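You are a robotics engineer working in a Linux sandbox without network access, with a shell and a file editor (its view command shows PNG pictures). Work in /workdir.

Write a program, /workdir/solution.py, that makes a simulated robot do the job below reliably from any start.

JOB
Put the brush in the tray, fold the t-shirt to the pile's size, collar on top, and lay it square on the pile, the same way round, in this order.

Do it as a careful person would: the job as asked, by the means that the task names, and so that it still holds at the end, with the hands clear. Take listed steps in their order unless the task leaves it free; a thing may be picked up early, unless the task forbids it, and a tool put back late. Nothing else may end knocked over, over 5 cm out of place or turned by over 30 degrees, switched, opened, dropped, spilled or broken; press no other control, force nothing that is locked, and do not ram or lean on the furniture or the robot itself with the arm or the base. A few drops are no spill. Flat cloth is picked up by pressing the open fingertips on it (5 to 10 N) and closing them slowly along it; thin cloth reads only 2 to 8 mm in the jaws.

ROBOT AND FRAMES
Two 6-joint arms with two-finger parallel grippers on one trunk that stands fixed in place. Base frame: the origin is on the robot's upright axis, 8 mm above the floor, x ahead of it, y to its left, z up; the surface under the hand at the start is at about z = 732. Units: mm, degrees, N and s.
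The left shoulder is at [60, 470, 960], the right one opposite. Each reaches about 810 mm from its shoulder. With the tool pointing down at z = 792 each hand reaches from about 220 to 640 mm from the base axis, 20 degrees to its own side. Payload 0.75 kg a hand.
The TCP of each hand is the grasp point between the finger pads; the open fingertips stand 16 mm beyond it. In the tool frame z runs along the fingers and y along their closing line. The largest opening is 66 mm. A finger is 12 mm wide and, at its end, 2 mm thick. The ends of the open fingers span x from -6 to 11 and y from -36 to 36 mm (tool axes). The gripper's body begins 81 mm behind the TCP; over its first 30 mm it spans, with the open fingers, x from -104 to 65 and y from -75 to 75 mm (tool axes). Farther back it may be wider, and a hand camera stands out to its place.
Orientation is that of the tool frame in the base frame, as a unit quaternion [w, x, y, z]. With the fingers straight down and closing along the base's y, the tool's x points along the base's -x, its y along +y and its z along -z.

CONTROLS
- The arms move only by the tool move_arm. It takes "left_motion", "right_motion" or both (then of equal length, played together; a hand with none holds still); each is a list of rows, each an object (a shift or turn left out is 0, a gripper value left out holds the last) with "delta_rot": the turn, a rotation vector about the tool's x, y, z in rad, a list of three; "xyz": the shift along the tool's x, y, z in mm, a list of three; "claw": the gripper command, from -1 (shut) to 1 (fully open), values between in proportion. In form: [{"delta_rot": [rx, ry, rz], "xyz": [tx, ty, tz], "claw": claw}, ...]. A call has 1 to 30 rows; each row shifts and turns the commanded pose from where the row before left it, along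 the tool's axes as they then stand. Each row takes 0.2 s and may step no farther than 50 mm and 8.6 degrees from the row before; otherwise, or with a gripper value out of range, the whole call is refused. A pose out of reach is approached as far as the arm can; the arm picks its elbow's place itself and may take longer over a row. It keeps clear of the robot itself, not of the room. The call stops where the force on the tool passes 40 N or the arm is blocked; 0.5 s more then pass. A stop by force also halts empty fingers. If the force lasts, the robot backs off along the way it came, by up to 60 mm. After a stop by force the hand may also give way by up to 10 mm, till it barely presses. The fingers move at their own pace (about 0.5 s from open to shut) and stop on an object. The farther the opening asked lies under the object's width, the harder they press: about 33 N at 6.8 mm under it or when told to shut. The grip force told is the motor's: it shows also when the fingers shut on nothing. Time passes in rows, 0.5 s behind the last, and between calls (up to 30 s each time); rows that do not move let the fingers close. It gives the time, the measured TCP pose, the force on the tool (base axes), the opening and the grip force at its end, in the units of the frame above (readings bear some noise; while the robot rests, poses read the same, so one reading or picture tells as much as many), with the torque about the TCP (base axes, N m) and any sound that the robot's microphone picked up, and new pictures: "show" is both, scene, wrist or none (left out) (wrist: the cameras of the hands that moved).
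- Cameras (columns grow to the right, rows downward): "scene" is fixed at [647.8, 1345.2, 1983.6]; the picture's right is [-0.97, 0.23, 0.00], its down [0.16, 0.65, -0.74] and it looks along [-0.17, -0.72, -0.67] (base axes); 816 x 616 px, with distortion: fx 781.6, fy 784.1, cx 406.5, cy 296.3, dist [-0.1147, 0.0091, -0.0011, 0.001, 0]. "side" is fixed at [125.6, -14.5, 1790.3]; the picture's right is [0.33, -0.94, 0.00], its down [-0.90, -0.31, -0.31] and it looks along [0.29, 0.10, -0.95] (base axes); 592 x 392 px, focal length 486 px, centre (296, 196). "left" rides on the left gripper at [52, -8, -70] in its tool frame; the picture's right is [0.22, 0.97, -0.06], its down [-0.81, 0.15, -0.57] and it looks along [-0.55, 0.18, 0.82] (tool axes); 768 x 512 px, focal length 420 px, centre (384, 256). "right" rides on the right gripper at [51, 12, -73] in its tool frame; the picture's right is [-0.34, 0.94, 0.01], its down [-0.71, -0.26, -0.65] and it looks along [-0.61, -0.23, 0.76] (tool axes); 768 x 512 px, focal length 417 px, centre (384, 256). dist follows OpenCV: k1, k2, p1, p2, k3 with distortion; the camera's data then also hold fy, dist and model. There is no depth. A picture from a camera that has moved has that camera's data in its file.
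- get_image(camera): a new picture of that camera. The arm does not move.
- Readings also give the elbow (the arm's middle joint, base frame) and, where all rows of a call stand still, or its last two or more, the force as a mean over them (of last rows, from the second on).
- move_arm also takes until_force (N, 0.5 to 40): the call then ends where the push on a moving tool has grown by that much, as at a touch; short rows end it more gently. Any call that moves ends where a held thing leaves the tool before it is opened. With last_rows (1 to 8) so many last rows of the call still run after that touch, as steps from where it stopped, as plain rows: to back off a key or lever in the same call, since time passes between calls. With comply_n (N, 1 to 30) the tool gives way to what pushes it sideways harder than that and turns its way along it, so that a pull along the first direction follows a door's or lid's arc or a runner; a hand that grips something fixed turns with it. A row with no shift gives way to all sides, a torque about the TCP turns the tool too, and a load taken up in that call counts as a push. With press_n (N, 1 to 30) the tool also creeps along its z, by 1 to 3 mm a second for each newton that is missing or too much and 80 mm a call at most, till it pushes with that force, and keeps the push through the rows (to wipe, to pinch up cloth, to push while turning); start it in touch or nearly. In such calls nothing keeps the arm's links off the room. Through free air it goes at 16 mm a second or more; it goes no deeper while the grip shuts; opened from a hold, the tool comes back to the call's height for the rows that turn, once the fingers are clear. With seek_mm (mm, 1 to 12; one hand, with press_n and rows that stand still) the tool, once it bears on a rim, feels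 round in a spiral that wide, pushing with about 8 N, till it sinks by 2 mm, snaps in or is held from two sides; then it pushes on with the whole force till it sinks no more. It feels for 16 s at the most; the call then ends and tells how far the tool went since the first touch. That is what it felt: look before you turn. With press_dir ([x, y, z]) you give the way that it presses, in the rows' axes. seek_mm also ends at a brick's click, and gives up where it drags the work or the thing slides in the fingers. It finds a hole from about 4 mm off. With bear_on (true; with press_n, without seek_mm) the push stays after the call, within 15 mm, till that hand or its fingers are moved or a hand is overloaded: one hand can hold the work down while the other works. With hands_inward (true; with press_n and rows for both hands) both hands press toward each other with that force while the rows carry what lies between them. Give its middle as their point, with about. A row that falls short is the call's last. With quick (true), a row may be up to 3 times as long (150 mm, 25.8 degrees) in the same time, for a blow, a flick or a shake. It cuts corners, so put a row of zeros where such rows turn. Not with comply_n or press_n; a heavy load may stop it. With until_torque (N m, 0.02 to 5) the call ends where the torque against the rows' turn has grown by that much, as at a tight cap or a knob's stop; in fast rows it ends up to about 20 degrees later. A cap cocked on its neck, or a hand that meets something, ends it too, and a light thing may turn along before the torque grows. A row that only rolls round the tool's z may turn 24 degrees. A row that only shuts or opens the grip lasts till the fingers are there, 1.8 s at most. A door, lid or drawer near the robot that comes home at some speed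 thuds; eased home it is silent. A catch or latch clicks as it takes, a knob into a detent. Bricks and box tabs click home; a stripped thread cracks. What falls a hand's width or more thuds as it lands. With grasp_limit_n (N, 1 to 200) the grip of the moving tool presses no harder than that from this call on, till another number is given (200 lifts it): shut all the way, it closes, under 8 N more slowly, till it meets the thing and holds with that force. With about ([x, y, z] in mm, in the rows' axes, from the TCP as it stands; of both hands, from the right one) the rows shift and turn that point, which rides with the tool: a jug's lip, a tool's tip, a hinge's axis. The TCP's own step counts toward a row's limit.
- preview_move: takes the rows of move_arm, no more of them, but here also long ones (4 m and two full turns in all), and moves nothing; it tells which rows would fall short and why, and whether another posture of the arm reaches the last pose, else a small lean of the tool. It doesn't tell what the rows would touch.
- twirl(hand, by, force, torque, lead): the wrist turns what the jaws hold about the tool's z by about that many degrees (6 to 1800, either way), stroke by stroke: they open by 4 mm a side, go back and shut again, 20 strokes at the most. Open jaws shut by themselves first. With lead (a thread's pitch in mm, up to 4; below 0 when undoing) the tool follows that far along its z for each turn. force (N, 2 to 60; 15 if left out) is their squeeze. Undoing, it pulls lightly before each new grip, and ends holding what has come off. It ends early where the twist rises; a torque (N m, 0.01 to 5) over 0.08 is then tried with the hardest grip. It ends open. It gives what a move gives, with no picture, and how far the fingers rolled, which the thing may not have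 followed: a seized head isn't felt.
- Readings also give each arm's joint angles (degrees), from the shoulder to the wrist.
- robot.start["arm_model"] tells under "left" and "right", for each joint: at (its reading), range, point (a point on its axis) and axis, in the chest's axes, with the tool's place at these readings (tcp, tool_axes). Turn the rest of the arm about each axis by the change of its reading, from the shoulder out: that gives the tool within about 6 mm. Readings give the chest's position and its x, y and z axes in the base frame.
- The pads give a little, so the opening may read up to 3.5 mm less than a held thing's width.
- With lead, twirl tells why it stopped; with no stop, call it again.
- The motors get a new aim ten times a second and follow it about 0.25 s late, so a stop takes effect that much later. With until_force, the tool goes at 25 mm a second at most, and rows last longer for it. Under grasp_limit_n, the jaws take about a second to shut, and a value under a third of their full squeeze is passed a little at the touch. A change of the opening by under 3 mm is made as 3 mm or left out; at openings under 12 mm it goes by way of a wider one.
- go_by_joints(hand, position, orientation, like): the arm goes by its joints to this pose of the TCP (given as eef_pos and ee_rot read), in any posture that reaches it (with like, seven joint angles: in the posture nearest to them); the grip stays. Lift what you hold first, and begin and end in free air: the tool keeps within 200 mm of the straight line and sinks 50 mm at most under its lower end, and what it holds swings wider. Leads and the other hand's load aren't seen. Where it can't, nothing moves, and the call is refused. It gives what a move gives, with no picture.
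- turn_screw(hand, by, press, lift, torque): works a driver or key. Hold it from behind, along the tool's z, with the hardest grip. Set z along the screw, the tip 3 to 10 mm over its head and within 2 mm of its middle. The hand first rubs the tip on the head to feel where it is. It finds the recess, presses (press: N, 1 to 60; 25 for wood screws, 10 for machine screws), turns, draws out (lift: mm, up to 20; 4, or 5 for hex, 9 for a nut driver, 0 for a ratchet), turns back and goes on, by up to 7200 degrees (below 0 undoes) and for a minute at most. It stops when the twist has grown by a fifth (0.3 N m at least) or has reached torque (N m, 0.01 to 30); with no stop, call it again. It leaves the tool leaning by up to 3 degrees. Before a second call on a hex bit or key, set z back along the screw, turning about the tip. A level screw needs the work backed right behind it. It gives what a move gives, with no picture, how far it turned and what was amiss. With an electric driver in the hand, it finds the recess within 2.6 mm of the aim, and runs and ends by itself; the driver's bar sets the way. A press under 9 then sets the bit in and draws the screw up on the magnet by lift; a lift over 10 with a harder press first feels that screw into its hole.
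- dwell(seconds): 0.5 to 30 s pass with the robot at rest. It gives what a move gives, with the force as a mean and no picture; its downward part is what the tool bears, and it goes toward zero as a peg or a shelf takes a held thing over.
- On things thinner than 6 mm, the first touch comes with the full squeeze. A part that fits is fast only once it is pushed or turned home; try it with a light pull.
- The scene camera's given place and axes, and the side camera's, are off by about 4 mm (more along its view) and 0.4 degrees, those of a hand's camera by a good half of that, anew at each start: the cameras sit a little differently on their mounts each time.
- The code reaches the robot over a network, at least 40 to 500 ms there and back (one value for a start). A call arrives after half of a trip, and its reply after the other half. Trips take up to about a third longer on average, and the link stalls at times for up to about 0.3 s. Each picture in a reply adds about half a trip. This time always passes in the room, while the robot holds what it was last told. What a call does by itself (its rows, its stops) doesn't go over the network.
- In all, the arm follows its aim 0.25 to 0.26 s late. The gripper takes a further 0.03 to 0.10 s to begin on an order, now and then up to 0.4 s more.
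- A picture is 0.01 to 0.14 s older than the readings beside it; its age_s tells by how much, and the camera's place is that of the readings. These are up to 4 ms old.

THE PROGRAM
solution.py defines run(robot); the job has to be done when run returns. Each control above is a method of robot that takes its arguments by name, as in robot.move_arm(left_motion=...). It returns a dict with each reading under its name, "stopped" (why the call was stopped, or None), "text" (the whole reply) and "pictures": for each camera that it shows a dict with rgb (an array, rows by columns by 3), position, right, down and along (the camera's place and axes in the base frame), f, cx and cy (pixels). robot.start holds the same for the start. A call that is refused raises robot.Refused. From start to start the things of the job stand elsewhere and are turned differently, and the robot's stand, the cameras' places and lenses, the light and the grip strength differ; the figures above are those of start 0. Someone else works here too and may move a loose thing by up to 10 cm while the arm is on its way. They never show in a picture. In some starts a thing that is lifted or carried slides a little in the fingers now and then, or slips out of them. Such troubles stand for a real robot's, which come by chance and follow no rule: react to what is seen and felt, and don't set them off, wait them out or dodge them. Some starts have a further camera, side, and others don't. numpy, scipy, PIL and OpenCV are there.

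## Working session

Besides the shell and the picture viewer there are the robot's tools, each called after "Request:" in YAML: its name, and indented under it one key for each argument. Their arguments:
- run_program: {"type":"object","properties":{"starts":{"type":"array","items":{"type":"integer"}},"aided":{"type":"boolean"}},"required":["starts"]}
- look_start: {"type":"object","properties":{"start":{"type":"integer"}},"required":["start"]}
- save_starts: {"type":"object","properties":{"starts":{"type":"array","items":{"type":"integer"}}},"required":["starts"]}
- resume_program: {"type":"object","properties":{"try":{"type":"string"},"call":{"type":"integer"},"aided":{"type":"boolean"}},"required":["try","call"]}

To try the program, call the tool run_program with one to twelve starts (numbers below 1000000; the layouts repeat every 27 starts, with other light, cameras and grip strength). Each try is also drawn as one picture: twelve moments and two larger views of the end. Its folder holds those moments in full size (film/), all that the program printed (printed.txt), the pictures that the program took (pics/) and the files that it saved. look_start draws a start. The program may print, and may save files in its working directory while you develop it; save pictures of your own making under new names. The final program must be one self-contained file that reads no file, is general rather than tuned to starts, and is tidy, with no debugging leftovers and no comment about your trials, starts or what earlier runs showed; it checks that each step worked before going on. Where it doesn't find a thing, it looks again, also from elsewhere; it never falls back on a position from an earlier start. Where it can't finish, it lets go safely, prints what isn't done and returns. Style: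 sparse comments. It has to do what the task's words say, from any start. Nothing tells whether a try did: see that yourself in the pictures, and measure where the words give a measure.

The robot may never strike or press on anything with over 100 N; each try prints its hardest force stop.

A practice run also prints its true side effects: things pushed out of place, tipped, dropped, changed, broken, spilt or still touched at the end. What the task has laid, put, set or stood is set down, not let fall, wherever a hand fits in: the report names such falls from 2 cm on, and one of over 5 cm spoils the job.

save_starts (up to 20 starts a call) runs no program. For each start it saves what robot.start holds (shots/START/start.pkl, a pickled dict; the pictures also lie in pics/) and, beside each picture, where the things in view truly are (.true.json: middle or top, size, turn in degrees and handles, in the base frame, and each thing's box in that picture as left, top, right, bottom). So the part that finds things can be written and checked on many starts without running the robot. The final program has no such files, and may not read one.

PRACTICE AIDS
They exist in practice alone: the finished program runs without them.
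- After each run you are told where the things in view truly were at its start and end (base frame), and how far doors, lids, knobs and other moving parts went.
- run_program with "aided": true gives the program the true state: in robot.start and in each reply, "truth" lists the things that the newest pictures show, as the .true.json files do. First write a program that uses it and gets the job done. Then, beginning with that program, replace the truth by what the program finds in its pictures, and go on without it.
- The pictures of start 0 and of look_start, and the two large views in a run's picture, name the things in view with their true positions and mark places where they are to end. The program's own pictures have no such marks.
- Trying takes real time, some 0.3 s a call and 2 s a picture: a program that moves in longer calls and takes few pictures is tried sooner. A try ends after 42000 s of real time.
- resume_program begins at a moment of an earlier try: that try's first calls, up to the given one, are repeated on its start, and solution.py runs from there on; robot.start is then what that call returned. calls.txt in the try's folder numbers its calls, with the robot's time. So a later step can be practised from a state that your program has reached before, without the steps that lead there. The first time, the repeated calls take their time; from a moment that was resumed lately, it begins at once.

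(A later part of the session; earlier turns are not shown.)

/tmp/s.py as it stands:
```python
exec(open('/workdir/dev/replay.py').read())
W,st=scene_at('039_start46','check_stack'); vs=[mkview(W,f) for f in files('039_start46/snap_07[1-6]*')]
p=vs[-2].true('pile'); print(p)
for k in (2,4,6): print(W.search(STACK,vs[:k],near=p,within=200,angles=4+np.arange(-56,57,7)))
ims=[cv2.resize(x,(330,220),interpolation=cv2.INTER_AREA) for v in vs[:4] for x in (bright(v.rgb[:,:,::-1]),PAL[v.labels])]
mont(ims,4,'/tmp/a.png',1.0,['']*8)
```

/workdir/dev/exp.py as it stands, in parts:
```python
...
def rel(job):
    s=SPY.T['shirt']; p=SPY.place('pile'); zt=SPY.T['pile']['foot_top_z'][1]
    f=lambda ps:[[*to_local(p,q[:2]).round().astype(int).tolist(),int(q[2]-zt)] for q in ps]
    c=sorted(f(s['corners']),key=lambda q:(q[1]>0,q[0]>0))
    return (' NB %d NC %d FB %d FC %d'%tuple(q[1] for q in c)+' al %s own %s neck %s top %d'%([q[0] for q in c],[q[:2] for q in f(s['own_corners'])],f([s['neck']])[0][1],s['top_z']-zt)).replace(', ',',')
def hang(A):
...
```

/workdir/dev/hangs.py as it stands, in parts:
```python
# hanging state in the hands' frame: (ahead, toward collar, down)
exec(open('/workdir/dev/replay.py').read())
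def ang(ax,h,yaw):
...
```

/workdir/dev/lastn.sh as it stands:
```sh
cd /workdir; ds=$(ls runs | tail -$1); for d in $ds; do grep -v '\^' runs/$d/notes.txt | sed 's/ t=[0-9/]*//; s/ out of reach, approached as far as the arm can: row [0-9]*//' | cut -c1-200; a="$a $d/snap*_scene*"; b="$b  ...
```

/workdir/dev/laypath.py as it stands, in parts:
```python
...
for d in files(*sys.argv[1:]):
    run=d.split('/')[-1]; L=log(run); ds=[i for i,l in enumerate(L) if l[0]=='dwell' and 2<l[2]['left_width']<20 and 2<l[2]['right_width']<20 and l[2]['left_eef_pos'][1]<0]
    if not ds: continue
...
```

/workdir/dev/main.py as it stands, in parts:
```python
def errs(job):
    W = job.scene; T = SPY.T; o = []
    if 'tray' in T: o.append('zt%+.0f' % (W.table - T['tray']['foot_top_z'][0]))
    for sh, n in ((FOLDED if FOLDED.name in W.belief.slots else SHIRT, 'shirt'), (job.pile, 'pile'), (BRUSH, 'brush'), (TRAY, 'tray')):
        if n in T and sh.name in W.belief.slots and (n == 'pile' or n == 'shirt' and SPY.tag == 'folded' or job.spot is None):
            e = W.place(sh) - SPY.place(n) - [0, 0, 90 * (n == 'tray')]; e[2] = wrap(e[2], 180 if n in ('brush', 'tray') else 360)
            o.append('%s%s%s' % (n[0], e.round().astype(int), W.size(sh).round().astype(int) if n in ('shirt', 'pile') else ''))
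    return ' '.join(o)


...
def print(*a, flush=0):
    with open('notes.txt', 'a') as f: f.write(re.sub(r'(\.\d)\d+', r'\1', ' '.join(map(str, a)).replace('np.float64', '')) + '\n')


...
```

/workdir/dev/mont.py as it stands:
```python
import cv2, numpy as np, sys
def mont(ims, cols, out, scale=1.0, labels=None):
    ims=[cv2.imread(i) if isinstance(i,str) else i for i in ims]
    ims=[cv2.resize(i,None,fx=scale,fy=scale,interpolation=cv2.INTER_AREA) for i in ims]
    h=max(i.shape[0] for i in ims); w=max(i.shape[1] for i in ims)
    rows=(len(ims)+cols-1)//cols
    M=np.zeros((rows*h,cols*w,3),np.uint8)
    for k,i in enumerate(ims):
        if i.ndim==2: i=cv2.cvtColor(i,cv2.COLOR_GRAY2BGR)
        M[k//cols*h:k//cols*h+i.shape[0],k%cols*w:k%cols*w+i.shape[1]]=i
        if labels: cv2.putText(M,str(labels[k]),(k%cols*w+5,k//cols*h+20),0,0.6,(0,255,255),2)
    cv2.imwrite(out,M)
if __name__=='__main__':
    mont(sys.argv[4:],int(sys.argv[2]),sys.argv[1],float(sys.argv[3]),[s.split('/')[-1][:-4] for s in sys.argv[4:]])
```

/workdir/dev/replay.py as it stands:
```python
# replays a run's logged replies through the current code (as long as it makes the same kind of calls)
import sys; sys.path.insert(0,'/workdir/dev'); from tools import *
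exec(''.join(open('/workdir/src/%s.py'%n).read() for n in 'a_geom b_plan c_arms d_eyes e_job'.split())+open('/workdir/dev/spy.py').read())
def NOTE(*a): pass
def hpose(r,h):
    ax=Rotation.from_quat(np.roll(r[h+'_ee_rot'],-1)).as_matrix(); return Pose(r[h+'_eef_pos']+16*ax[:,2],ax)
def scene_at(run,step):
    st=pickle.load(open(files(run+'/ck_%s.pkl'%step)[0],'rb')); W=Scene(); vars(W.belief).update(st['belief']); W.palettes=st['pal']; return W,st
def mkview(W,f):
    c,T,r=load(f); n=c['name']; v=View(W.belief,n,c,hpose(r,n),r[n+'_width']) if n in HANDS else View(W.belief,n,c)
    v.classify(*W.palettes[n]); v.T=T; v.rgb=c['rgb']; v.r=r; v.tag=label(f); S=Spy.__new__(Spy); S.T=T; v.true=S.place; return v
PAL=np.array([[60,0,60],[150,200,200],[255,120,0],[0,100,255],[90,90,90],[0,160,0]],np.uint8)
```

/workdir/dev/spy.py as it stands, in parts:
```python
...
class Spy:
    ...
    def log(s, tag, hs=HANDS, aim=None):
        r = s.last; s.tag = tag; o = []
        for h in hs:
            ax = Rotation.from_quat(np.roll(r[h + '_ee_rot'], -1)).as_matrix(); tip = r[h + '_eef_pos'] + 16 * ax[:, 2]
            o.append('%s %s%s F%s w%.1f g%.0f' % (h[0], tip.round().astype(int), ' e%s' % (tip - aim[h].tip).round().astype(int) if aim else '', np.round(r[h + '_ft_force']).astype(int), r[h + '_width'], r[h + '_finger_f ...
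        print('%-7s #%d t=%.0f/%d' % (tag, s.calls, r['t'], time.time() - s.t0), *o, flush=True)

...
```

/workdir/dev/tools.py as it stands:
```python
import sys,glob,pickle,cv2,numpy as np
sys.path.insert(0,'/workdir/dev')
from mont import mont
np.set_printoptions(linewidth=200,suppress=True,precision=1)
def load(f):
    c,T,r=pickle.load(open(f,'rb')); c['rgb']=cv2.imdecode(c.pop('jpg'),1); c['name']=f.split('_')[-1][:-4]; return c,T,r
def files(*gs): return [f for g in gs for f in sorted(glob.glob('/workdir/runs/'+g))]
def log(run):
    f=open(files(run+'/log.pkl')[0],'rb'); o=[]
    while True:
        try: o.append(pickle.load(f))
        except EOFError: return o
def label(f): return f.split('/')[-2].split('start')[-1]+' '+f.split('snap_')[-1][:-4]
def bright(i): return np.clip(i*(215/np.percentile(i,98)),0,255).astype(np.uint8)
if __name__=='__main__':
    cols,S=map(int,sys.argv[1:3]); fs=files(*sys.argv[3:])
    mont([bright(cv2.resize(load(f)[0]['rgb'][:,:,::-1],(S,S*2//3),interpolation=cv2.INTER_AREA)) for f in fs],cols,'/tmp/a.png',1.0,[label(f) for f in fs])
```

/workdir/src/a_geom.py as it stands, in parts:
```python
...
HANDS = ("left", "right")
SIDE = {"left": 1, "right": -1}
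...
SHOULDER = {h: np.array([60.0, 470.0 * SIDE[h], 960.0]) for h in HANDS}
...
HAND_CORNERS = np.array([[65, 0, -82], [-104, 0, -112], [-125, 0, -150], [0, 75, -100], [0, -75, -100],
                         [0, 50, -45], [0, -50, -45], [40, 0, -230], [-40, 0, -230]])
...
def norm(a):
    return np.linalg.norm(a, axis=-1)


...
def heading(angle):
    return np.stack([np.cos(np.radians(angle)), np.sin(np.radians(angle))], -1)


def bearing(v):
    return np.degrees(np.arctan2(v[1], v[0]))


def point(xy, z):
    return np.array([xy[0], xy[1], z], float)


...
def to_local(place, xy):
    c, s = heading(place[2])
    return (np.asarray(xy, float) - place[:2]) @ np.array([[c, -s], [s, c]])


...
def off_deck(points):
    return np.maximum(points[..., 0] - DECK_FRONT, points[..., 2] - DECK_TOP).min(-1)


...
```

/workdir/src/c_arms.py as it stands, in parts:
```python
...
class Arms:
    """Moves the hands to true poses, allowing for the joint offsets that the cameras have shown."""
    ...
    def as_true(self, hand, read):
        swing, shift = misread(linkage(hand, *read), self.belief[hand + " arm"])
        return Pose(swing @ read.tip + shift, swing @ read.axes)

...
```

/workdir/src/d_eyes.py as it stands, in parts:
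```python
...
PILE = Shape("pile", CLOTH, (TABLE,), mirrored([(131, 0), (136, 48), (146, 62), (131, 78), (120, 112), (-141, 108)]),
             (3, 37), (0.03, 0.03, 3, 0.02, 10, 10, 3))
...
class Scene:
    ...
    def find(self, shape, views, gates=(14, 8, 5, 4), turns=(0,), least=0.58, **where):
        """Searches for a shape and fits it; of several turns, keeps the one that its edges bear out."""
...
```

View /tmp/a.png

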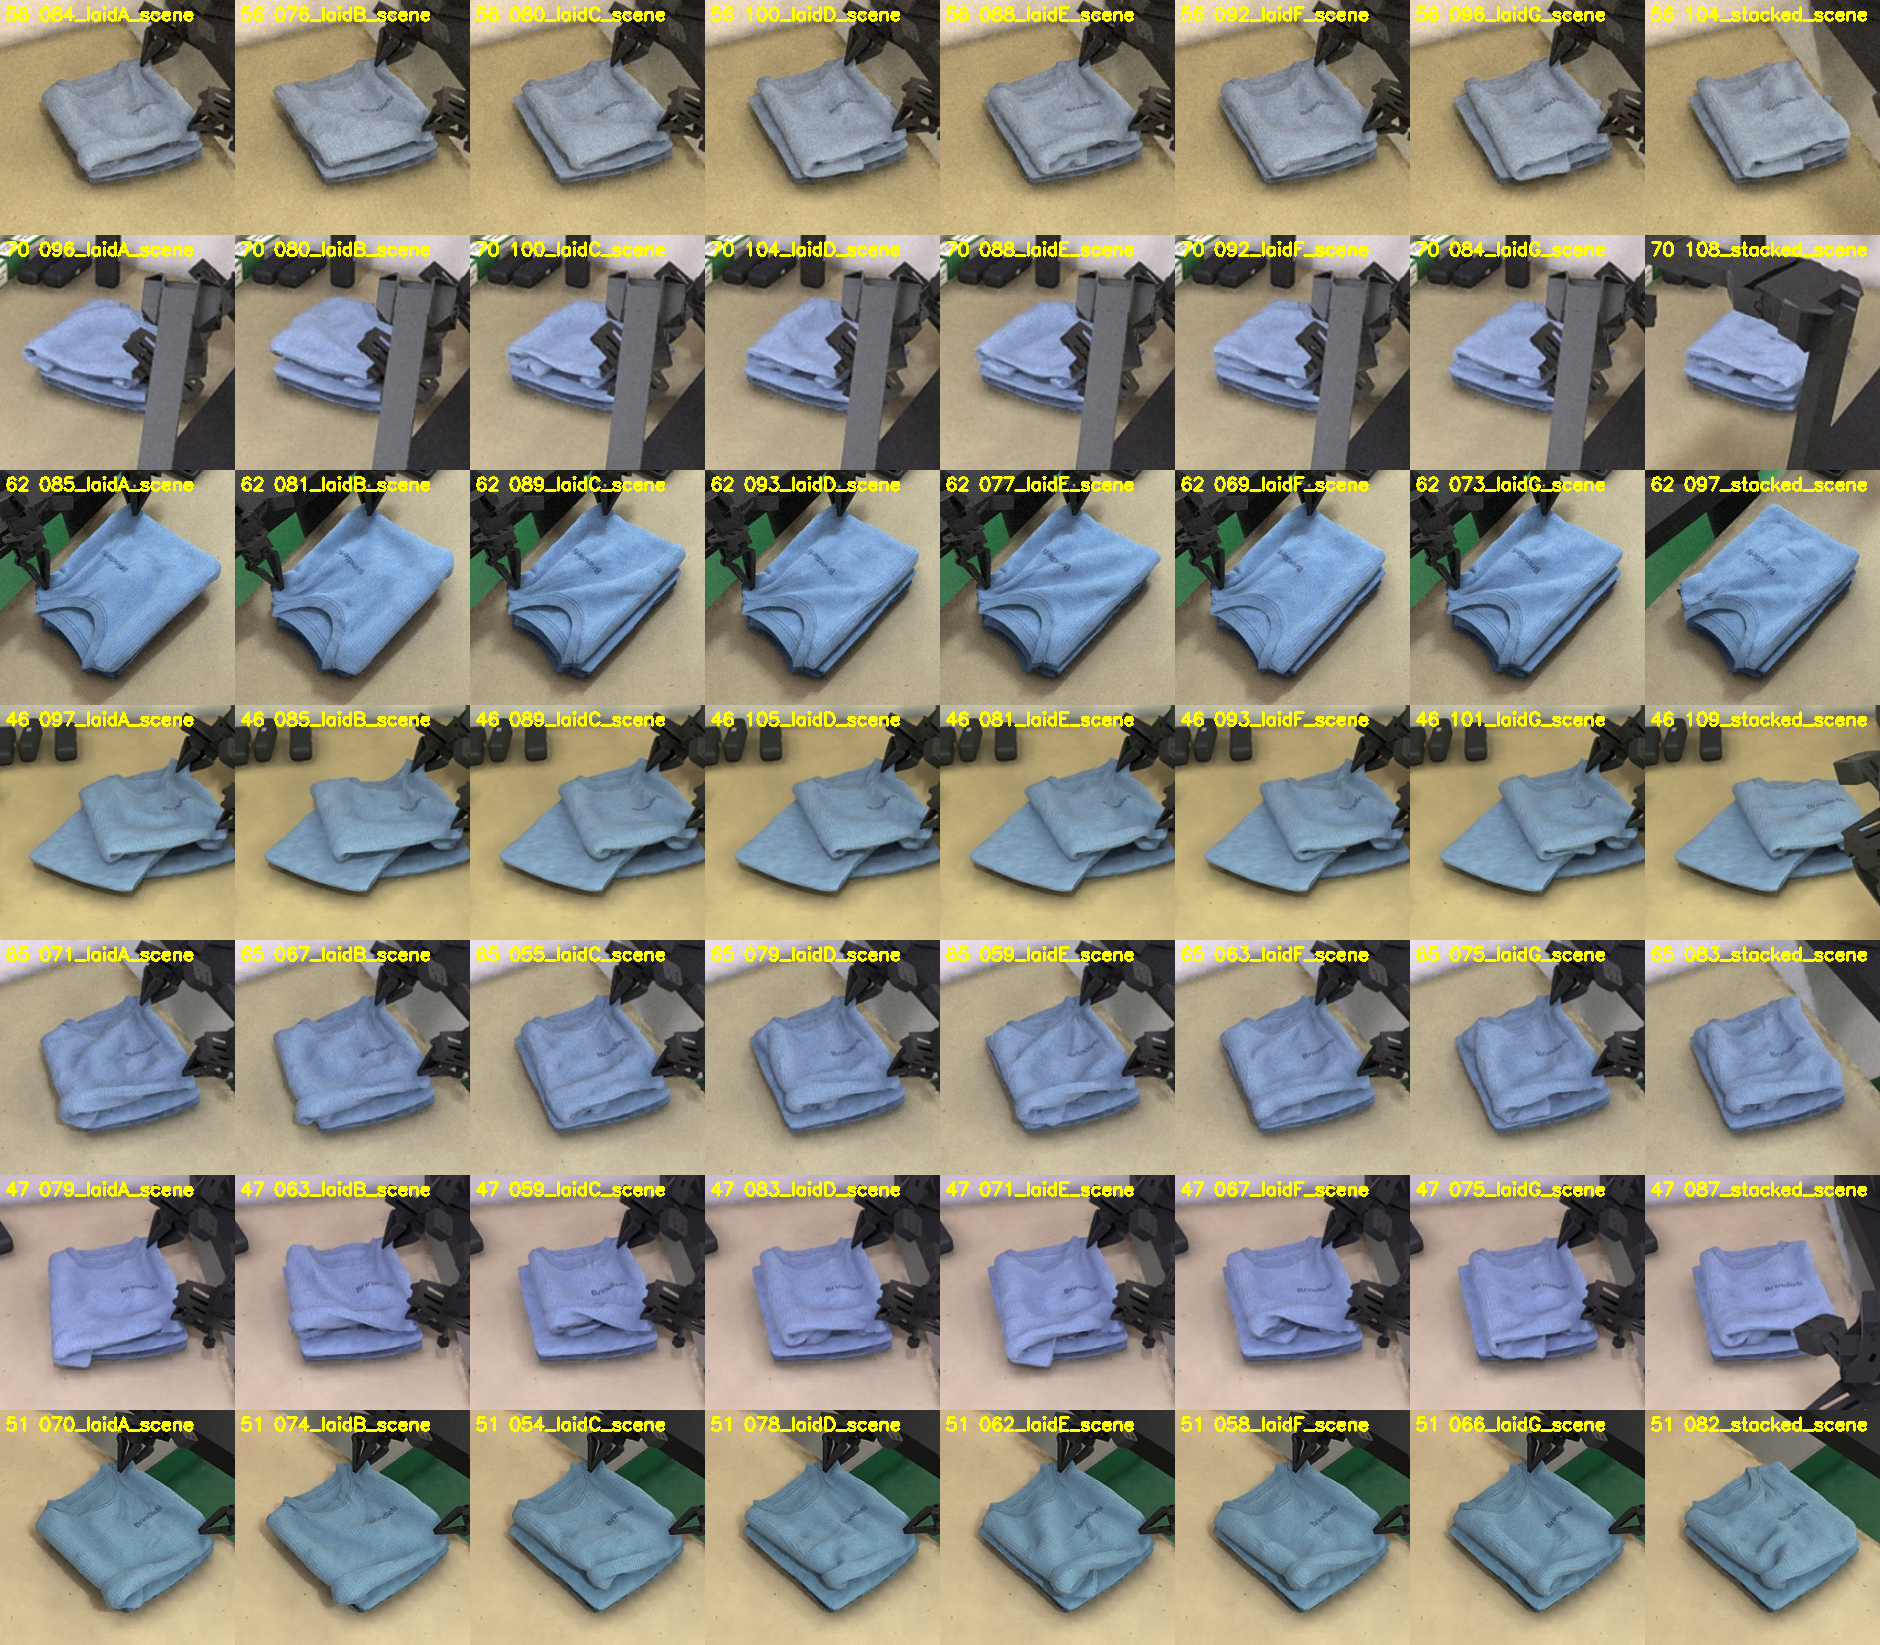

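```bash
cd /workdir; for s in 36 46; do echo "--- $s"; sed -n '/^== fold_shirt/,/^plan2/p' runs/048_start$s/notes.txt | sed 's/ t=[0-9/]*//; s/  */ /g; s/ w[0-9.]* g[0-9]*//; s/| shirt.*//' | awk '/^stroke/{printf "\n"} {printf "%s ", $0}' | cut -c1-330 | head -7; echo; done;  for s in 56 70 62 65 47 51; do echo "--- $s"; sed -n '/^== measure/,/^plan2/p' runs/048_start$s/notes.txt | sed 's/ t=[0-9/]*//; s/  */ /g; s/ w[0-9.]* g[0-9]*//; s/| shirt.*//; s/ #[0-9]*//; s/^lean.*//; s/zt[-+0-9]* //; s/\[2[0-9][0-9] 2[0-9][0-9]\]//' | awk '/^stroke/{printf "\n"} {printf "%s ", $0}' | cut -c1-135 | grep stroke; done
```

```text
--- 36
== fold_shirt #92  folded #97 zt+2 s[-3 9 2][292 237] p[-1 -1 1][291 223] pile [320 -656 -7] low [13 -12] -3  == measure_folded #98  
stroke #99 [[-95,62,60,136,86]] to [385 -604 -36] lean #99 [0 0 -100] 0.7  ! 105 lean ["right hand out of reach, approached as far as the arm can: row 2 (row 2: the arm would meet the robot's body; short by 4.0 mm and 0.0 degrees)"]  ! 106 lean ["right hand out of reach, approached as far as the arm can: row 1 (row 1: the arm wo
stroke #111 [[-95,62,60,136,86]] to [386 -605 -37] lean #111 [0 0 -100] 0.7  ! 116 lean ["right hand out of reach, approached as far as the arm can: row 1 (row 1: the arm would meet the robot's body; short by 4.0 mm and 0.0 degrees)"]  ! 118 lean ["right hand out of reach, approached as far as the arm can: row 1 (row 1: the arm 
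stroke #124 [[-95,62,60,136,86]] to [386 -604 -36] lean #124 [0 0 -100] 0.6  ! 129 lean ["right hand out of reach, approached as far as the arm can: row 1 (row 1: the arm would meet the robot's body; short by 4.0 mm and 0.0 degrees)"]  ! 130 lean ["right hand out of reach, approached as far as the arm can: row 1 (row 1: the arm 
stroke #135 [[-95,62,60,136,86]] to [386 -605 -37] lean #135 [0 0 -100] 0.6  ! 140 lean ["right hand out of reach, approached as far as the arm can: row 2 (row 2: the arm would meet the robot's body; short by 6.0 mm and 0.0 degrees)"]  ! 141 lean ["right hand out of reach, approached as far as the arm can: row 1 (row 1: the arm 
stroke #146 [[-95,62,60,136,86]] to [386 -605 -37] lean #146 [0 0 -100] 0.6  ! 152 lean ["right hand out of reach, approached as far as the arm can: row 1 (row 1: the arm would meet the robot's body; short by 5.0 mm and 0.0 degrees)"]  ! 154 lean ["right hand out of reach, approached as far as the arm can: row 1 (row 1: the arm 
stroke #159 [[-95,62,60,136,86]] to [386 -605 -37] lean #159 [0 0 -100] 0.6  ! 164 lean ["right hand out of reach, approached as far as the arm can: row 1 (row 1: the arm would meet the robot's body; short by 4.0 mm and 0.0 degrees)"]  ! 166 lean ["right hand out of reach, approached as far as the arm can: row 1 (row 1: the arm 

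--- 46
== fold_shirt #92  folded #97 zt+0 s[2 0 -2][303 239] p[6 0 2][281 222] pile [325 -529 1] low [16 -4] -2  == measure_folded #98  
stroke #99 [[0,0,60,136,52]] to [355 -483 3] lean #99 [0 0 -100] 0.0 drawn #106 r e[0 -2 -1] F[-6 -2 5] tracked #111 zt+0 p[3 -2 2][281 222] pile [344 -488 -1] low [15 -8] -2 
stroke #111 [[-95,62,90,136,152]] to [401 -352 -44] lean #111 [0 0 -100] 0.0 drawn #119 r e[2 -3 -4] F[-6 -5 2] tracked #124 zt+0 p[2 -72 48][281 222] pile [352 -378 -59] low [84 -47] 44 
stroke #124 [[-95,62,90,136,128]] to [417 -342 -49] lean #124 [0 0 -100] 0.0 drawn #132 r e[-2 -5 -4] F[-8 -7 12] tracked #137 zt+0 p[-43 -60 46][281 222] pile [454 -286 -96] low [77 -44] 46 
stroke #137 [[-95,-62,150,136,106]] to [423 -242 -84] lean #137 [0 0 -100] 0.0 drawn #146 r e[5 -6 -5] F[-5 -11 11] tracked #151 zt+0 p[-67 -33 46][281 222] pile [494 -214 -125] low [82 -43] 46 
stroke #151 [[0,-62,180,136,38]] to [421 -210 -86] lean #151 [0 0 -100] 0.0 drawn #161 r e[8 -3 -5] F[1 -5 10] tracked #166 zt+0 p[-68 -31 47][281 222] pile [489 -181 -128] low [82 -40] 45 tracked #170 zt+0 p[-68 -31 47][281 222] pile [489 -181 -128] low [82 -40] 45 == fetch_pile #171  plan2 #171 22.4 

--- 56
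stroke [[-95,-62,120,136,180]] to [448 -256 -60]  drawn r e[2 -2 -3] F[-5 -9 6] tracked p[-1 2 1] pile [450 -253 -58] low [12 -11] -3 
stroke [[95,-62,240,136,52]] to [397 -245 -76]  drawn r e[6 2 -3] F[12 0 12] tracked p[0 4 1] pile [392 -249 -76] low [16 -5] -2 
stroke [[-95,-62,120,136,38]] to [422 -221 -88]  drawn r e[-4 2 -5] F[-9 -9 11] tracked p[0 5 1] pile [414 -224 -88] low [13 -11] -2 tr
--- 70
stroke [[-95,62,90,136,180]] to [419 -286 -42]  drawn r e[0 0 -2] F[-8 -8 4] tracked p[-2 4 0] pile [412 -291 -42] low [9 -8] -3 
stroke [[-95,62,90,136,86]] to [480 -238 -67]  drawn r e[-1 9 -2] F[1 5 8] tracked p[0 5 1] pile [471 -237 -69] low [13 -11] -3 
stroke [[95,-62,240,136,52]] to [421 -217 -86]  drawn r e[5 2 -3] F[10 1 7] tracked p[0 5 0] pile [420 -225 -88] low [12 -10] -3 tracke
--- 62
stroke [[-95,-62,120,136,180]] to [487 -460 -59]  drawn r e[3 -5 -1] F[1 -5 4] tracked p[-1 4 1] pile [489 -463 -58] low [12 -11] -2 
stroke [[-95,-62,180,136,180]] to [441 -288 -92]  drawn r e[5 -3 -1] F[-3 -7 10] tracked p[-2 4 1] pile [441 -290 -92] low [13 -13] -2 
stroke [[-95,-62,210,136,68]] to [407 -226 -92]  drawn r e[4 -1 -1] F[-2 -8 8] tracked p[-3 3 1] pile [411 -229 -91] low [14 -14] -2 tr
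--- 65
stroke [[-95,-62,120,136,180]] to [498 -250 -69]  drawn r e[3 -3 -3] F[-7 -6 4] tracked p[0 4 1] pile [495 -254 -70] low [13 -12] -3 
stroke [[95,-62,240,136,68]] to [432 -226 -93]  drawn r e[5 2 -3] F[10 -1 12] tracked p[2 4 2] pile [429 -231 -96] low [13 -15] -2 trac
--- 47
stroke [[-95,-62,120,136,180]] to [390 -257 -64]  drawn r e[2 -3 -1] F[-4 -8 4] tracked p[-2 4 1] pile [392 -252 -60] low [11 -10] -2 
stroke [[-95,62,60,136,52]] to [442 -255 -77]  drawn r e[-2 9 -3] F[-3 2 7] tracked p[-1 5 1] pile [439 -259 -75] low [14 -11] -3 
stroke [[95,-62,240,136,38]] to [402 -240 -88]  drawn r e[4 2 -1] F[10 0 8] tracked p[0 7 1] pile [403 -247 -90] low [15 -9] -2 tracked
--- 51
stroke [[-95,62,120,136,180]] to [451 -453 -29]  drawn r e[2 -4 -1] F[-6 -6 6] tracked p[-4 6 1] pile [440 -474 -37] low [9 -7] -3 
stroke [[-95,-62,150,136,180]] to [449 -296 -93]  drawn r e[2 -4 -3] F[-8 -9 10] tracked p[-5 7 1] pile [452 -299 -92] low [12 -13] -2 
stroke [[0,0,210,136,52]] to [422 -247 -91]  drawn r e[9 -4 -3] F[9 -2 9] tracked p[-4 7 1] pile [428 -255 -92] low [12 -13] -2 tracked
```

```bash
cd /workdir && cat > dev/presses.py <<'E'
exec(open('/workdir/dev/replay.py').read())
import re
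for d in files(*sys.argv[1:]):
    run=d.split('/')[-1]; L=log(run); N=open(d+'/notes.txt').read(); N=N[N.find('== measure'):]
    try: W,st=scene_at(run,'fetch_pile')
    except Exception: continue
    top=st['T']['pile']['foot_top_z'][1]; o=[]
    for m in re.finditer(r'drawn +#\d+ t=(\d+)/\d+ r e\S+ \S+ \S+ F\[(\S+) (\S+) (\S+)\]',N):
        F=np.array(m.groups()[1:],float); c=[i for i,l in enumerate(L) if abs(l[2]['t']-int(m[1]))<.6 and abs(np.array(l[2]['right_ft_force'])-F).max()<.6]
        if not c: continue
        i=c[0]; j=i
        while hpose(L[j][2],'right').tip[2]<top+12: j-=1
        o.append(' '.join('%d/%d'%(round(hpose(l[2],'right').tip[2]-top),round(l[2]['right_ft_force'][2])) for l in L[j:i+1]))
    print(run,'top%+.0f'%(W.top(PILE)-top),' | '.join(o[:3]))
E
python3 dev/presses.py '048*' '046*' '039*'; python3 - <<'E'
exec(open('/workdir/dev/replay.py').read())
import glob
for d in sorted(glob.glob('/workdir/runs/0[1-4]*')):
    try: L=log(d.split('/')[-1])
    except Exception: continue
    seen=[]
    for n,kw,r in L:
        for l in r['text'].split('\n'):
            if "robot's body" in l:
                h=l.split()[0]; p=hpose(r,h)
                if any(norm(p.tip-q)<15 for q in seen): continue
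                seen.append(p.tip); c=p.tip+HAND_CORNERS@p.axes.T; k=np.argmin(norm(c[:,:2]-SHOULDER[h][:2]))
                print(d[-11:],h,p.tip.round(),'x',p.axes[:,0].round(1),'z',p.axes[:,2].round(1),'corner',k,(c[k]-SHOULDER[h]).round(),'deck',off_deck(c).round(),np.round(r[h+'_joint angles']))
E
```

```text
048_start36 top-3 20/3 12/2 11/3 | 16/3 | 16/4
048_start46 top-3 22/3 -1/10 -2/5 | 21/3 -2/9 -4/2 | 22/3 -2/3 -5/19 -5/12
048_start47 top-5 19/4 -4/10 -4/4 | 22/4 -1/4 -5/4 -6/8 -6/7 -5/7 | 20/3 -2/7 -4/10 -5/8 -5/8
048_start51 top-3 21/4 -2/8 -3/6 | 20/3 -2/8 -5/18 -5/10 | 22/2 -2/3 -4/11 -5/11 -5/9
048_start56 top-3 19/4 -2/6 -4/12 -2/6 | 24/4 4/3 -1/3 -3/12 -3/12 -3/12 | 24/3 2/4 0/5 -2/10 -3/11
048_start62 top-1 18/3 -3/8 -4/9 -4/4 | 20/3 -2/6 -4/12 -5/12 -5/10 | 20/4 -3/4 -5/8 -5/9 -5/8
048_start65 top-2 21/3 -3/7 -4/15 -3/4 | 22/3 0/4 -2/6 -4/11 -4/10 -4/12
048_start70 top-1 21/2 -3/8 -4/4 | 21/2 -2/3 -5/9 -5/7 -5/8 | 21/3 -3/6 -4/10 -4/6 -4/7
046_start47 top-4 19/3 -5/9 -4/5 | 20/4 -2/5 -4/10 -4/9 -4/9 | 20/3 -2/5 -4/7 -6/15 -6/17 -7/17
046_start56 top-3 22/4 -2/7 -4/12 -2/7 | 24/3 3/3 -1/6 -3/12 -3/11 -3/10 | 24/3 2/4 -1/5 -2/9 -3/8
046_start62 top-1 18/2 -4/10 -3/6 | 19/4 -3/4 -5/14 -5/9 -5/10 | 21/2 -3/7 -4/10 -4/7 -4/7
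046_start65 top-2 21/3 -2/6 -4/14 -3/6 | 24/2 0/4 -3/8 -4/12 -4/11 -4/11
046_start70 top-1 21/3 -3/7 -5/18 -4/8 | 22/4 0/2 -3/6 -5/12 -5/10 -6/11 | 21/3 -1/4 -4/9 -4/7 -4/6
039_start33 top-2 21/3 -3/7 -4/10 -4/6 -4/3 | 26/2 2/4 -1/4 -4/7 -4/9 -5/8 -5/10 | 21/3 -2/5 -4/12 -5/13 -5/12
039_start36 top+0 23/3 0/5 -5/11 -4/9 | 25/2 0/4 -3/7 -6/19 -5/19 | 25/3 2/2 -3/6 -5/13 -4/13 -4/11
039_start46 top-0 24/2 0/3 -4/8 -5/16 -5/12 | 22/3 -1/7 -5/16 -5/12 | 24/3 -1/5 -4/12 -4/11
039_start51 top-1 22/4 -1/5 -3/10 -4/11 | 22/4 -1/8 -4/12 -4/6 | 23/1 0/5 -3/11 -4/8 -4/3Traceback (most recent call last):
  File "<stdin>", line 7, in <module>
ValueError: not enough values to unpack (expected 3, got 2)
```

```bash
cd /workdir/dev && ls ../runs/048_start36 | grep "lean_s" | head -3; python3 tools.py 2 800 $(ls ../runs/048_start36 | grep "lean_scene" | head -1 | sed 's/^/048_start36\//') $(ls ../runs/048_start46 | grep "drawn_scene" | tail -4 | head -1 | sed 's/^/048_start46\//')
```

```text
snap_047_lean_scene.pkl
snap_048_lean_side.pkl
snap_053_lean_scene.pkl
```

View /tmp/a.png

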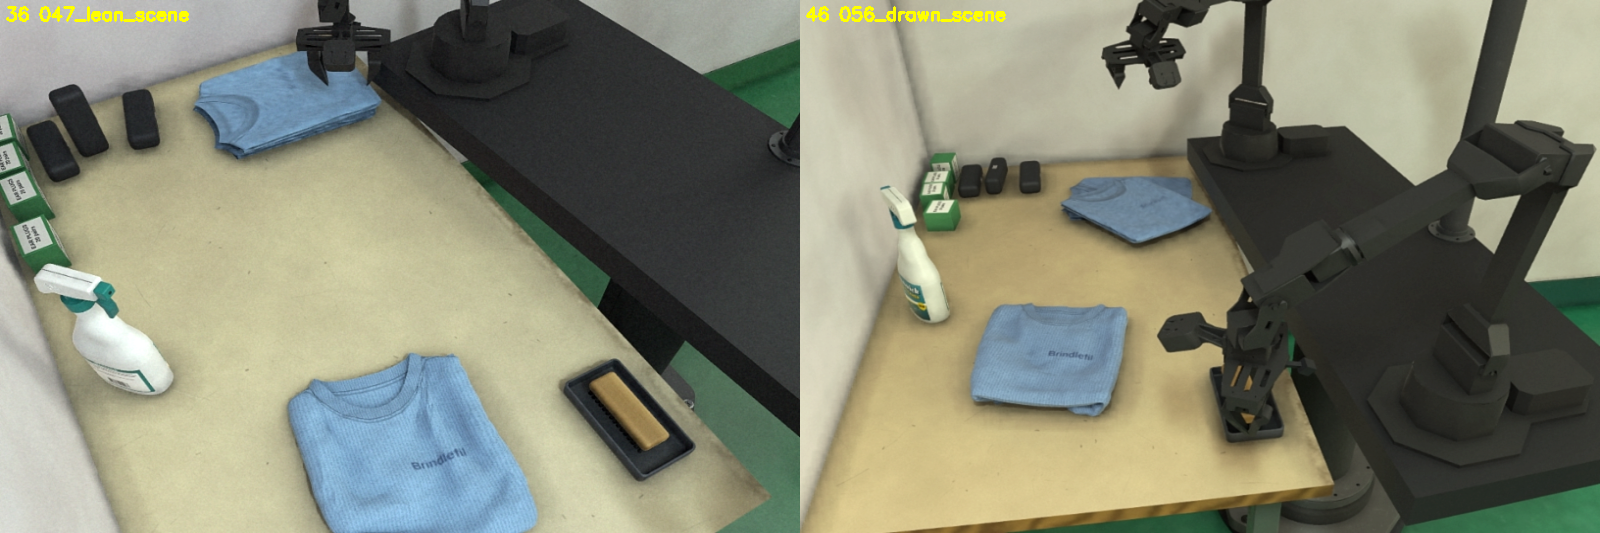

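```bash
cd /workdir && cat > dev/body.py <<'E'
exec(open('/workdir/dev/replay.py').read())
import glob
for d in sorted(glob.glob('/workdir/runs/0[2-9]*')):
    try: L=log(d.split('/')[-1])
    except Exception: continue
    seen=[]
    for *_,r in L:
        for l in r['text'].split('\n'):
            if "robot's body" in l:
                h=l.split()[0]; p=hpose(r,h)
                if any(norm(p.tip-q)<6 for q in seen): continue
                seen.append(p.tip); c=p.tip+HAND_CORNERS@p.axes.T
                print(d[-11:],h,p.tip.round(),'x',p.axes[:,0].round(1),'z',p.axes[:,2].round(1),'w',r[h+'_width'],'deck',off_deck(c).round(),[off_deck(p.tip+np.array([[0,y,z],[0,-y,z]])@p.axes.T).round() for y,z in((60,-50),(70,-60),(75,-70))])
E
python3 dev/body.py | sed 's/np.float64//g' | head -20
```

```text
/021_start0 right [ 264. -192.  755.] x [0.4 0.7 0.6] z [ 0.1  0.6 -0.8] w 8.6 deck 2.0 [(21.0), (11.0), (5.0)]
022_start24 right [ 304. -332.  802.] x [ 0. -1. -0.] z [ 0.6  0.1 -0.8] w 6.3 deck 1.0 [(44.0), (30.0), (20.0)]
/022_start5 right [ 258. -174.  748.] x [-0.3  0.9 -0.3] z [ 0.1 -0.3 -1. ] w 8.8 deck -5.0 [(14.0), (3.0), (-2.0)]
048_start36 right [ 235. -587.  785.] x [-0.6 -0.8 -0. ] z [ 0.  0. -1.] w 65.8 deck 8.0 [(6.0), (-2.0), (-3.0)]
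048_start36 right [ 232. -588.  791.] x [-0.6 -0.8 -0. ] z [ 0.  0. -1.] w 65.8 deck 11.0 [(3.0), (-4.0), (4.0)]
```

```bash
cd /workdir && cat > dev/grasp2.py <<'E'
# second grasp: fingertips relative to the true neck and to the bottom end of the folded shirt
exec(open('/workdir/dev/replay.py').read())
for d in files(*sys.argv[1:]):
    run=d.split('/')[-1]; fs=files(run+'/snap_*_plan2_right.pkl')
    if not fs: continue
    c,T,r=load(fs[0]); s=T['shirt']; L=log(run); i=[i for i,l in enumerate(L) if l[2]['t']>r['t'] and l[2]['left_width']<20 and l[2]['right_width']<20]
    if not i: continue
    q=L[i[0]][2]; A,B=hpose(q,'left'),hpose(q,'right'); W,st=scene_at(run,'fetch_pile'); ar=Arms.__new__(Arms); ar.belief=W.belief; A,B=ar.as_true('left',A),ar.as_true('right',B)
    P=point((A.tip+B.tip)/2,bearing(A.tip-B.tip)-90); g=lambda p:(to_local(P,p[:2])*(1,-1)).round().astype(int).tolist()
    cs=sorted(map(g,s['corners']),key=lambda q:(q[0]>100,q[1]))
    print(run[:3],run[9:],('d%d NB%s NC%s FB%s FC%s neck%s hems%s%s'%(norm(A.tip-B.tip)/2,*cs,g(s['neck']),*map(g,s['own_corners'][:2]))).replace(', ',','),'w',q['left_width'],q['right_width'],'p%d/%d'%tuple(np.degrees(np.arcsin(-SIDE[h]*(p.axes[:2,2]@heading(P[2]+90)))) for h,p in zip(HANDS,(A,B))),['in' if SIDE[h]*p.axes[1,0]<0 else 'out' for h,p in zip(HANDS,(A,B))])
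E
python3 dev/grasp2.py '048*' '046*' '039_start[345][16]'; for s in 56 70 62 65 47 51; do grep "^>> [AB]\|^>> end" runs/048_start$s/notes.txt | grep -o "^>> [a-zA-Z]*\|al \[[^]]*\]" | tr '\n' ' '; echo; done; cd dev; a=""; for k in left right; do for s in 56 70 46 51 62; do a="$a 048_start$s/snap*plan2_$k*"; done; done; python3 tools.py 5 380 $a
```

```text
048 46 d115 NB[-19,-139] NC[-29,129] FB[179,-125] FC[206,146] neck[82,151] hems[88,144][50,135] w 7.5 5.8 p-8/28 ['out', 'out']
048 47 d109 NB[-22,-139] NC[-24,138] FB[198,-135] FC[202,143] neck[91,148] hems[71,124][40,137] w 6.7 6.3 p0/19 ['out', 'out']
048 51 d105 NB[-2,-121] NC[-14,132] FB[216,-117] FC[201,145] neck[97,146] hems[84,132][41,134] w 7.8 6.1 p11/18 ['out', 'out']
048 56 d114 NB[-21,-135] NC[-18,138] FB[161,-141] FC[218,131] neck[108,143] hems[84,133][44,143] w 7.8 5.4 p-10/30 ['out', 'out']
048 62 d112 NB[-12,-130] NC[-24,137] FB[183,-122] FC[206,144] neck[102,145] hems[70,115][43,138] w 7.4 4.8 p30/19 ['in', 'out']
048 65 d110 NB[-24,-138] NC[-25,134] FB[181,-131] FC[219,119] neck[92,139] hems[111,139][33,134] w 7.3 6.5 p-9/29 ['out', 'out']
048 70 d113 NB[-22,-130] NC[-23,141] FB[192,-121] FC[189,154] neck[85,154] hems[71,136][29,123] w 7.2 6.7 p0/19 ['out', 'out']
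046 47 d108 NB[-24,-138] NC[-26,133] FB[204,-131] FC[211,139] neck[88,148] hems[85,131][46,133] w 7.3 6.3 p1/19 ['out', 'out']
046 56 d109 NB[-20,-142] NC[-21,133] FB[165,-144] FC[225,126] neck[101,139] hems[100,141][52,135] w 7.1 6.1 p-10/30 ['out', 'out']
046 62 d106 NB[-11,-136] NC[-28,132] FB[209,-131] FC[199,149] neck[93,147] hems[86,128][40,136] w 8.6 4.8 p30/19 ['in', 'out']
046 65 d109 NB[-23,-137] NC[-30,126] FB[177,-128] FC[202,119] neck[98,138] hems[90,124][44,139] w 7.3 5.1 p-10/30 ['out', 'out']
046 70 d109 NB[-21,-132] NC[-29,128] FB[205,-124] FC[187,154] neck[84,149] hems[68,125][49,102] w 7.2 5.3 p0/30 ['out', 'out']
039 36 d110 NB[-9,-132] NC[-23,136] FB[216,-131] FC[200,144] neck[93,146] hems[93,119][50,136] w 7.5 6.2 p-8/28 ['out', 'out']
039 46 d108 NB[-28,-139] NC[-28,137] FB[210,-132] FC[201,141] neck[87,147] hems[87,130][47,135] w 7.3 6.5 p21/18 ['in', 'out']
039 51 d106 NB[2,-130] NC[-11,135] FB[220,-121] FC[202,145] neck[97,146] hems[91,128][50,135] w 7.2 6.5 p11/19 ['out', 'out']
>> B al [-156,114,-148,119] >> A al [-155,115,-153,109] >> end al [-152,116,-160,129] 
>> B al [-149,153,-100,149] >> A al [-149,150,-134,126] >> end al [-149,123,-128,144] 
>> B al [-136,121,-147,126] >> A al [-137,118,-143,136] >> end al [-137,126,-153,129] 
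>> B al [-143,119,-129,111] >> A al [-144,121,-124,102] >> end al [-143,120,-131,111] 
>> B al [-153,116,-112,130] >> A al [-153,121,-160,122] >> end al [-154,120,-155,129] 
>> A al [-134,108,-138,124] >> B al [-148,108,-124,135] >> end al [-139,115,-124,125] 
```

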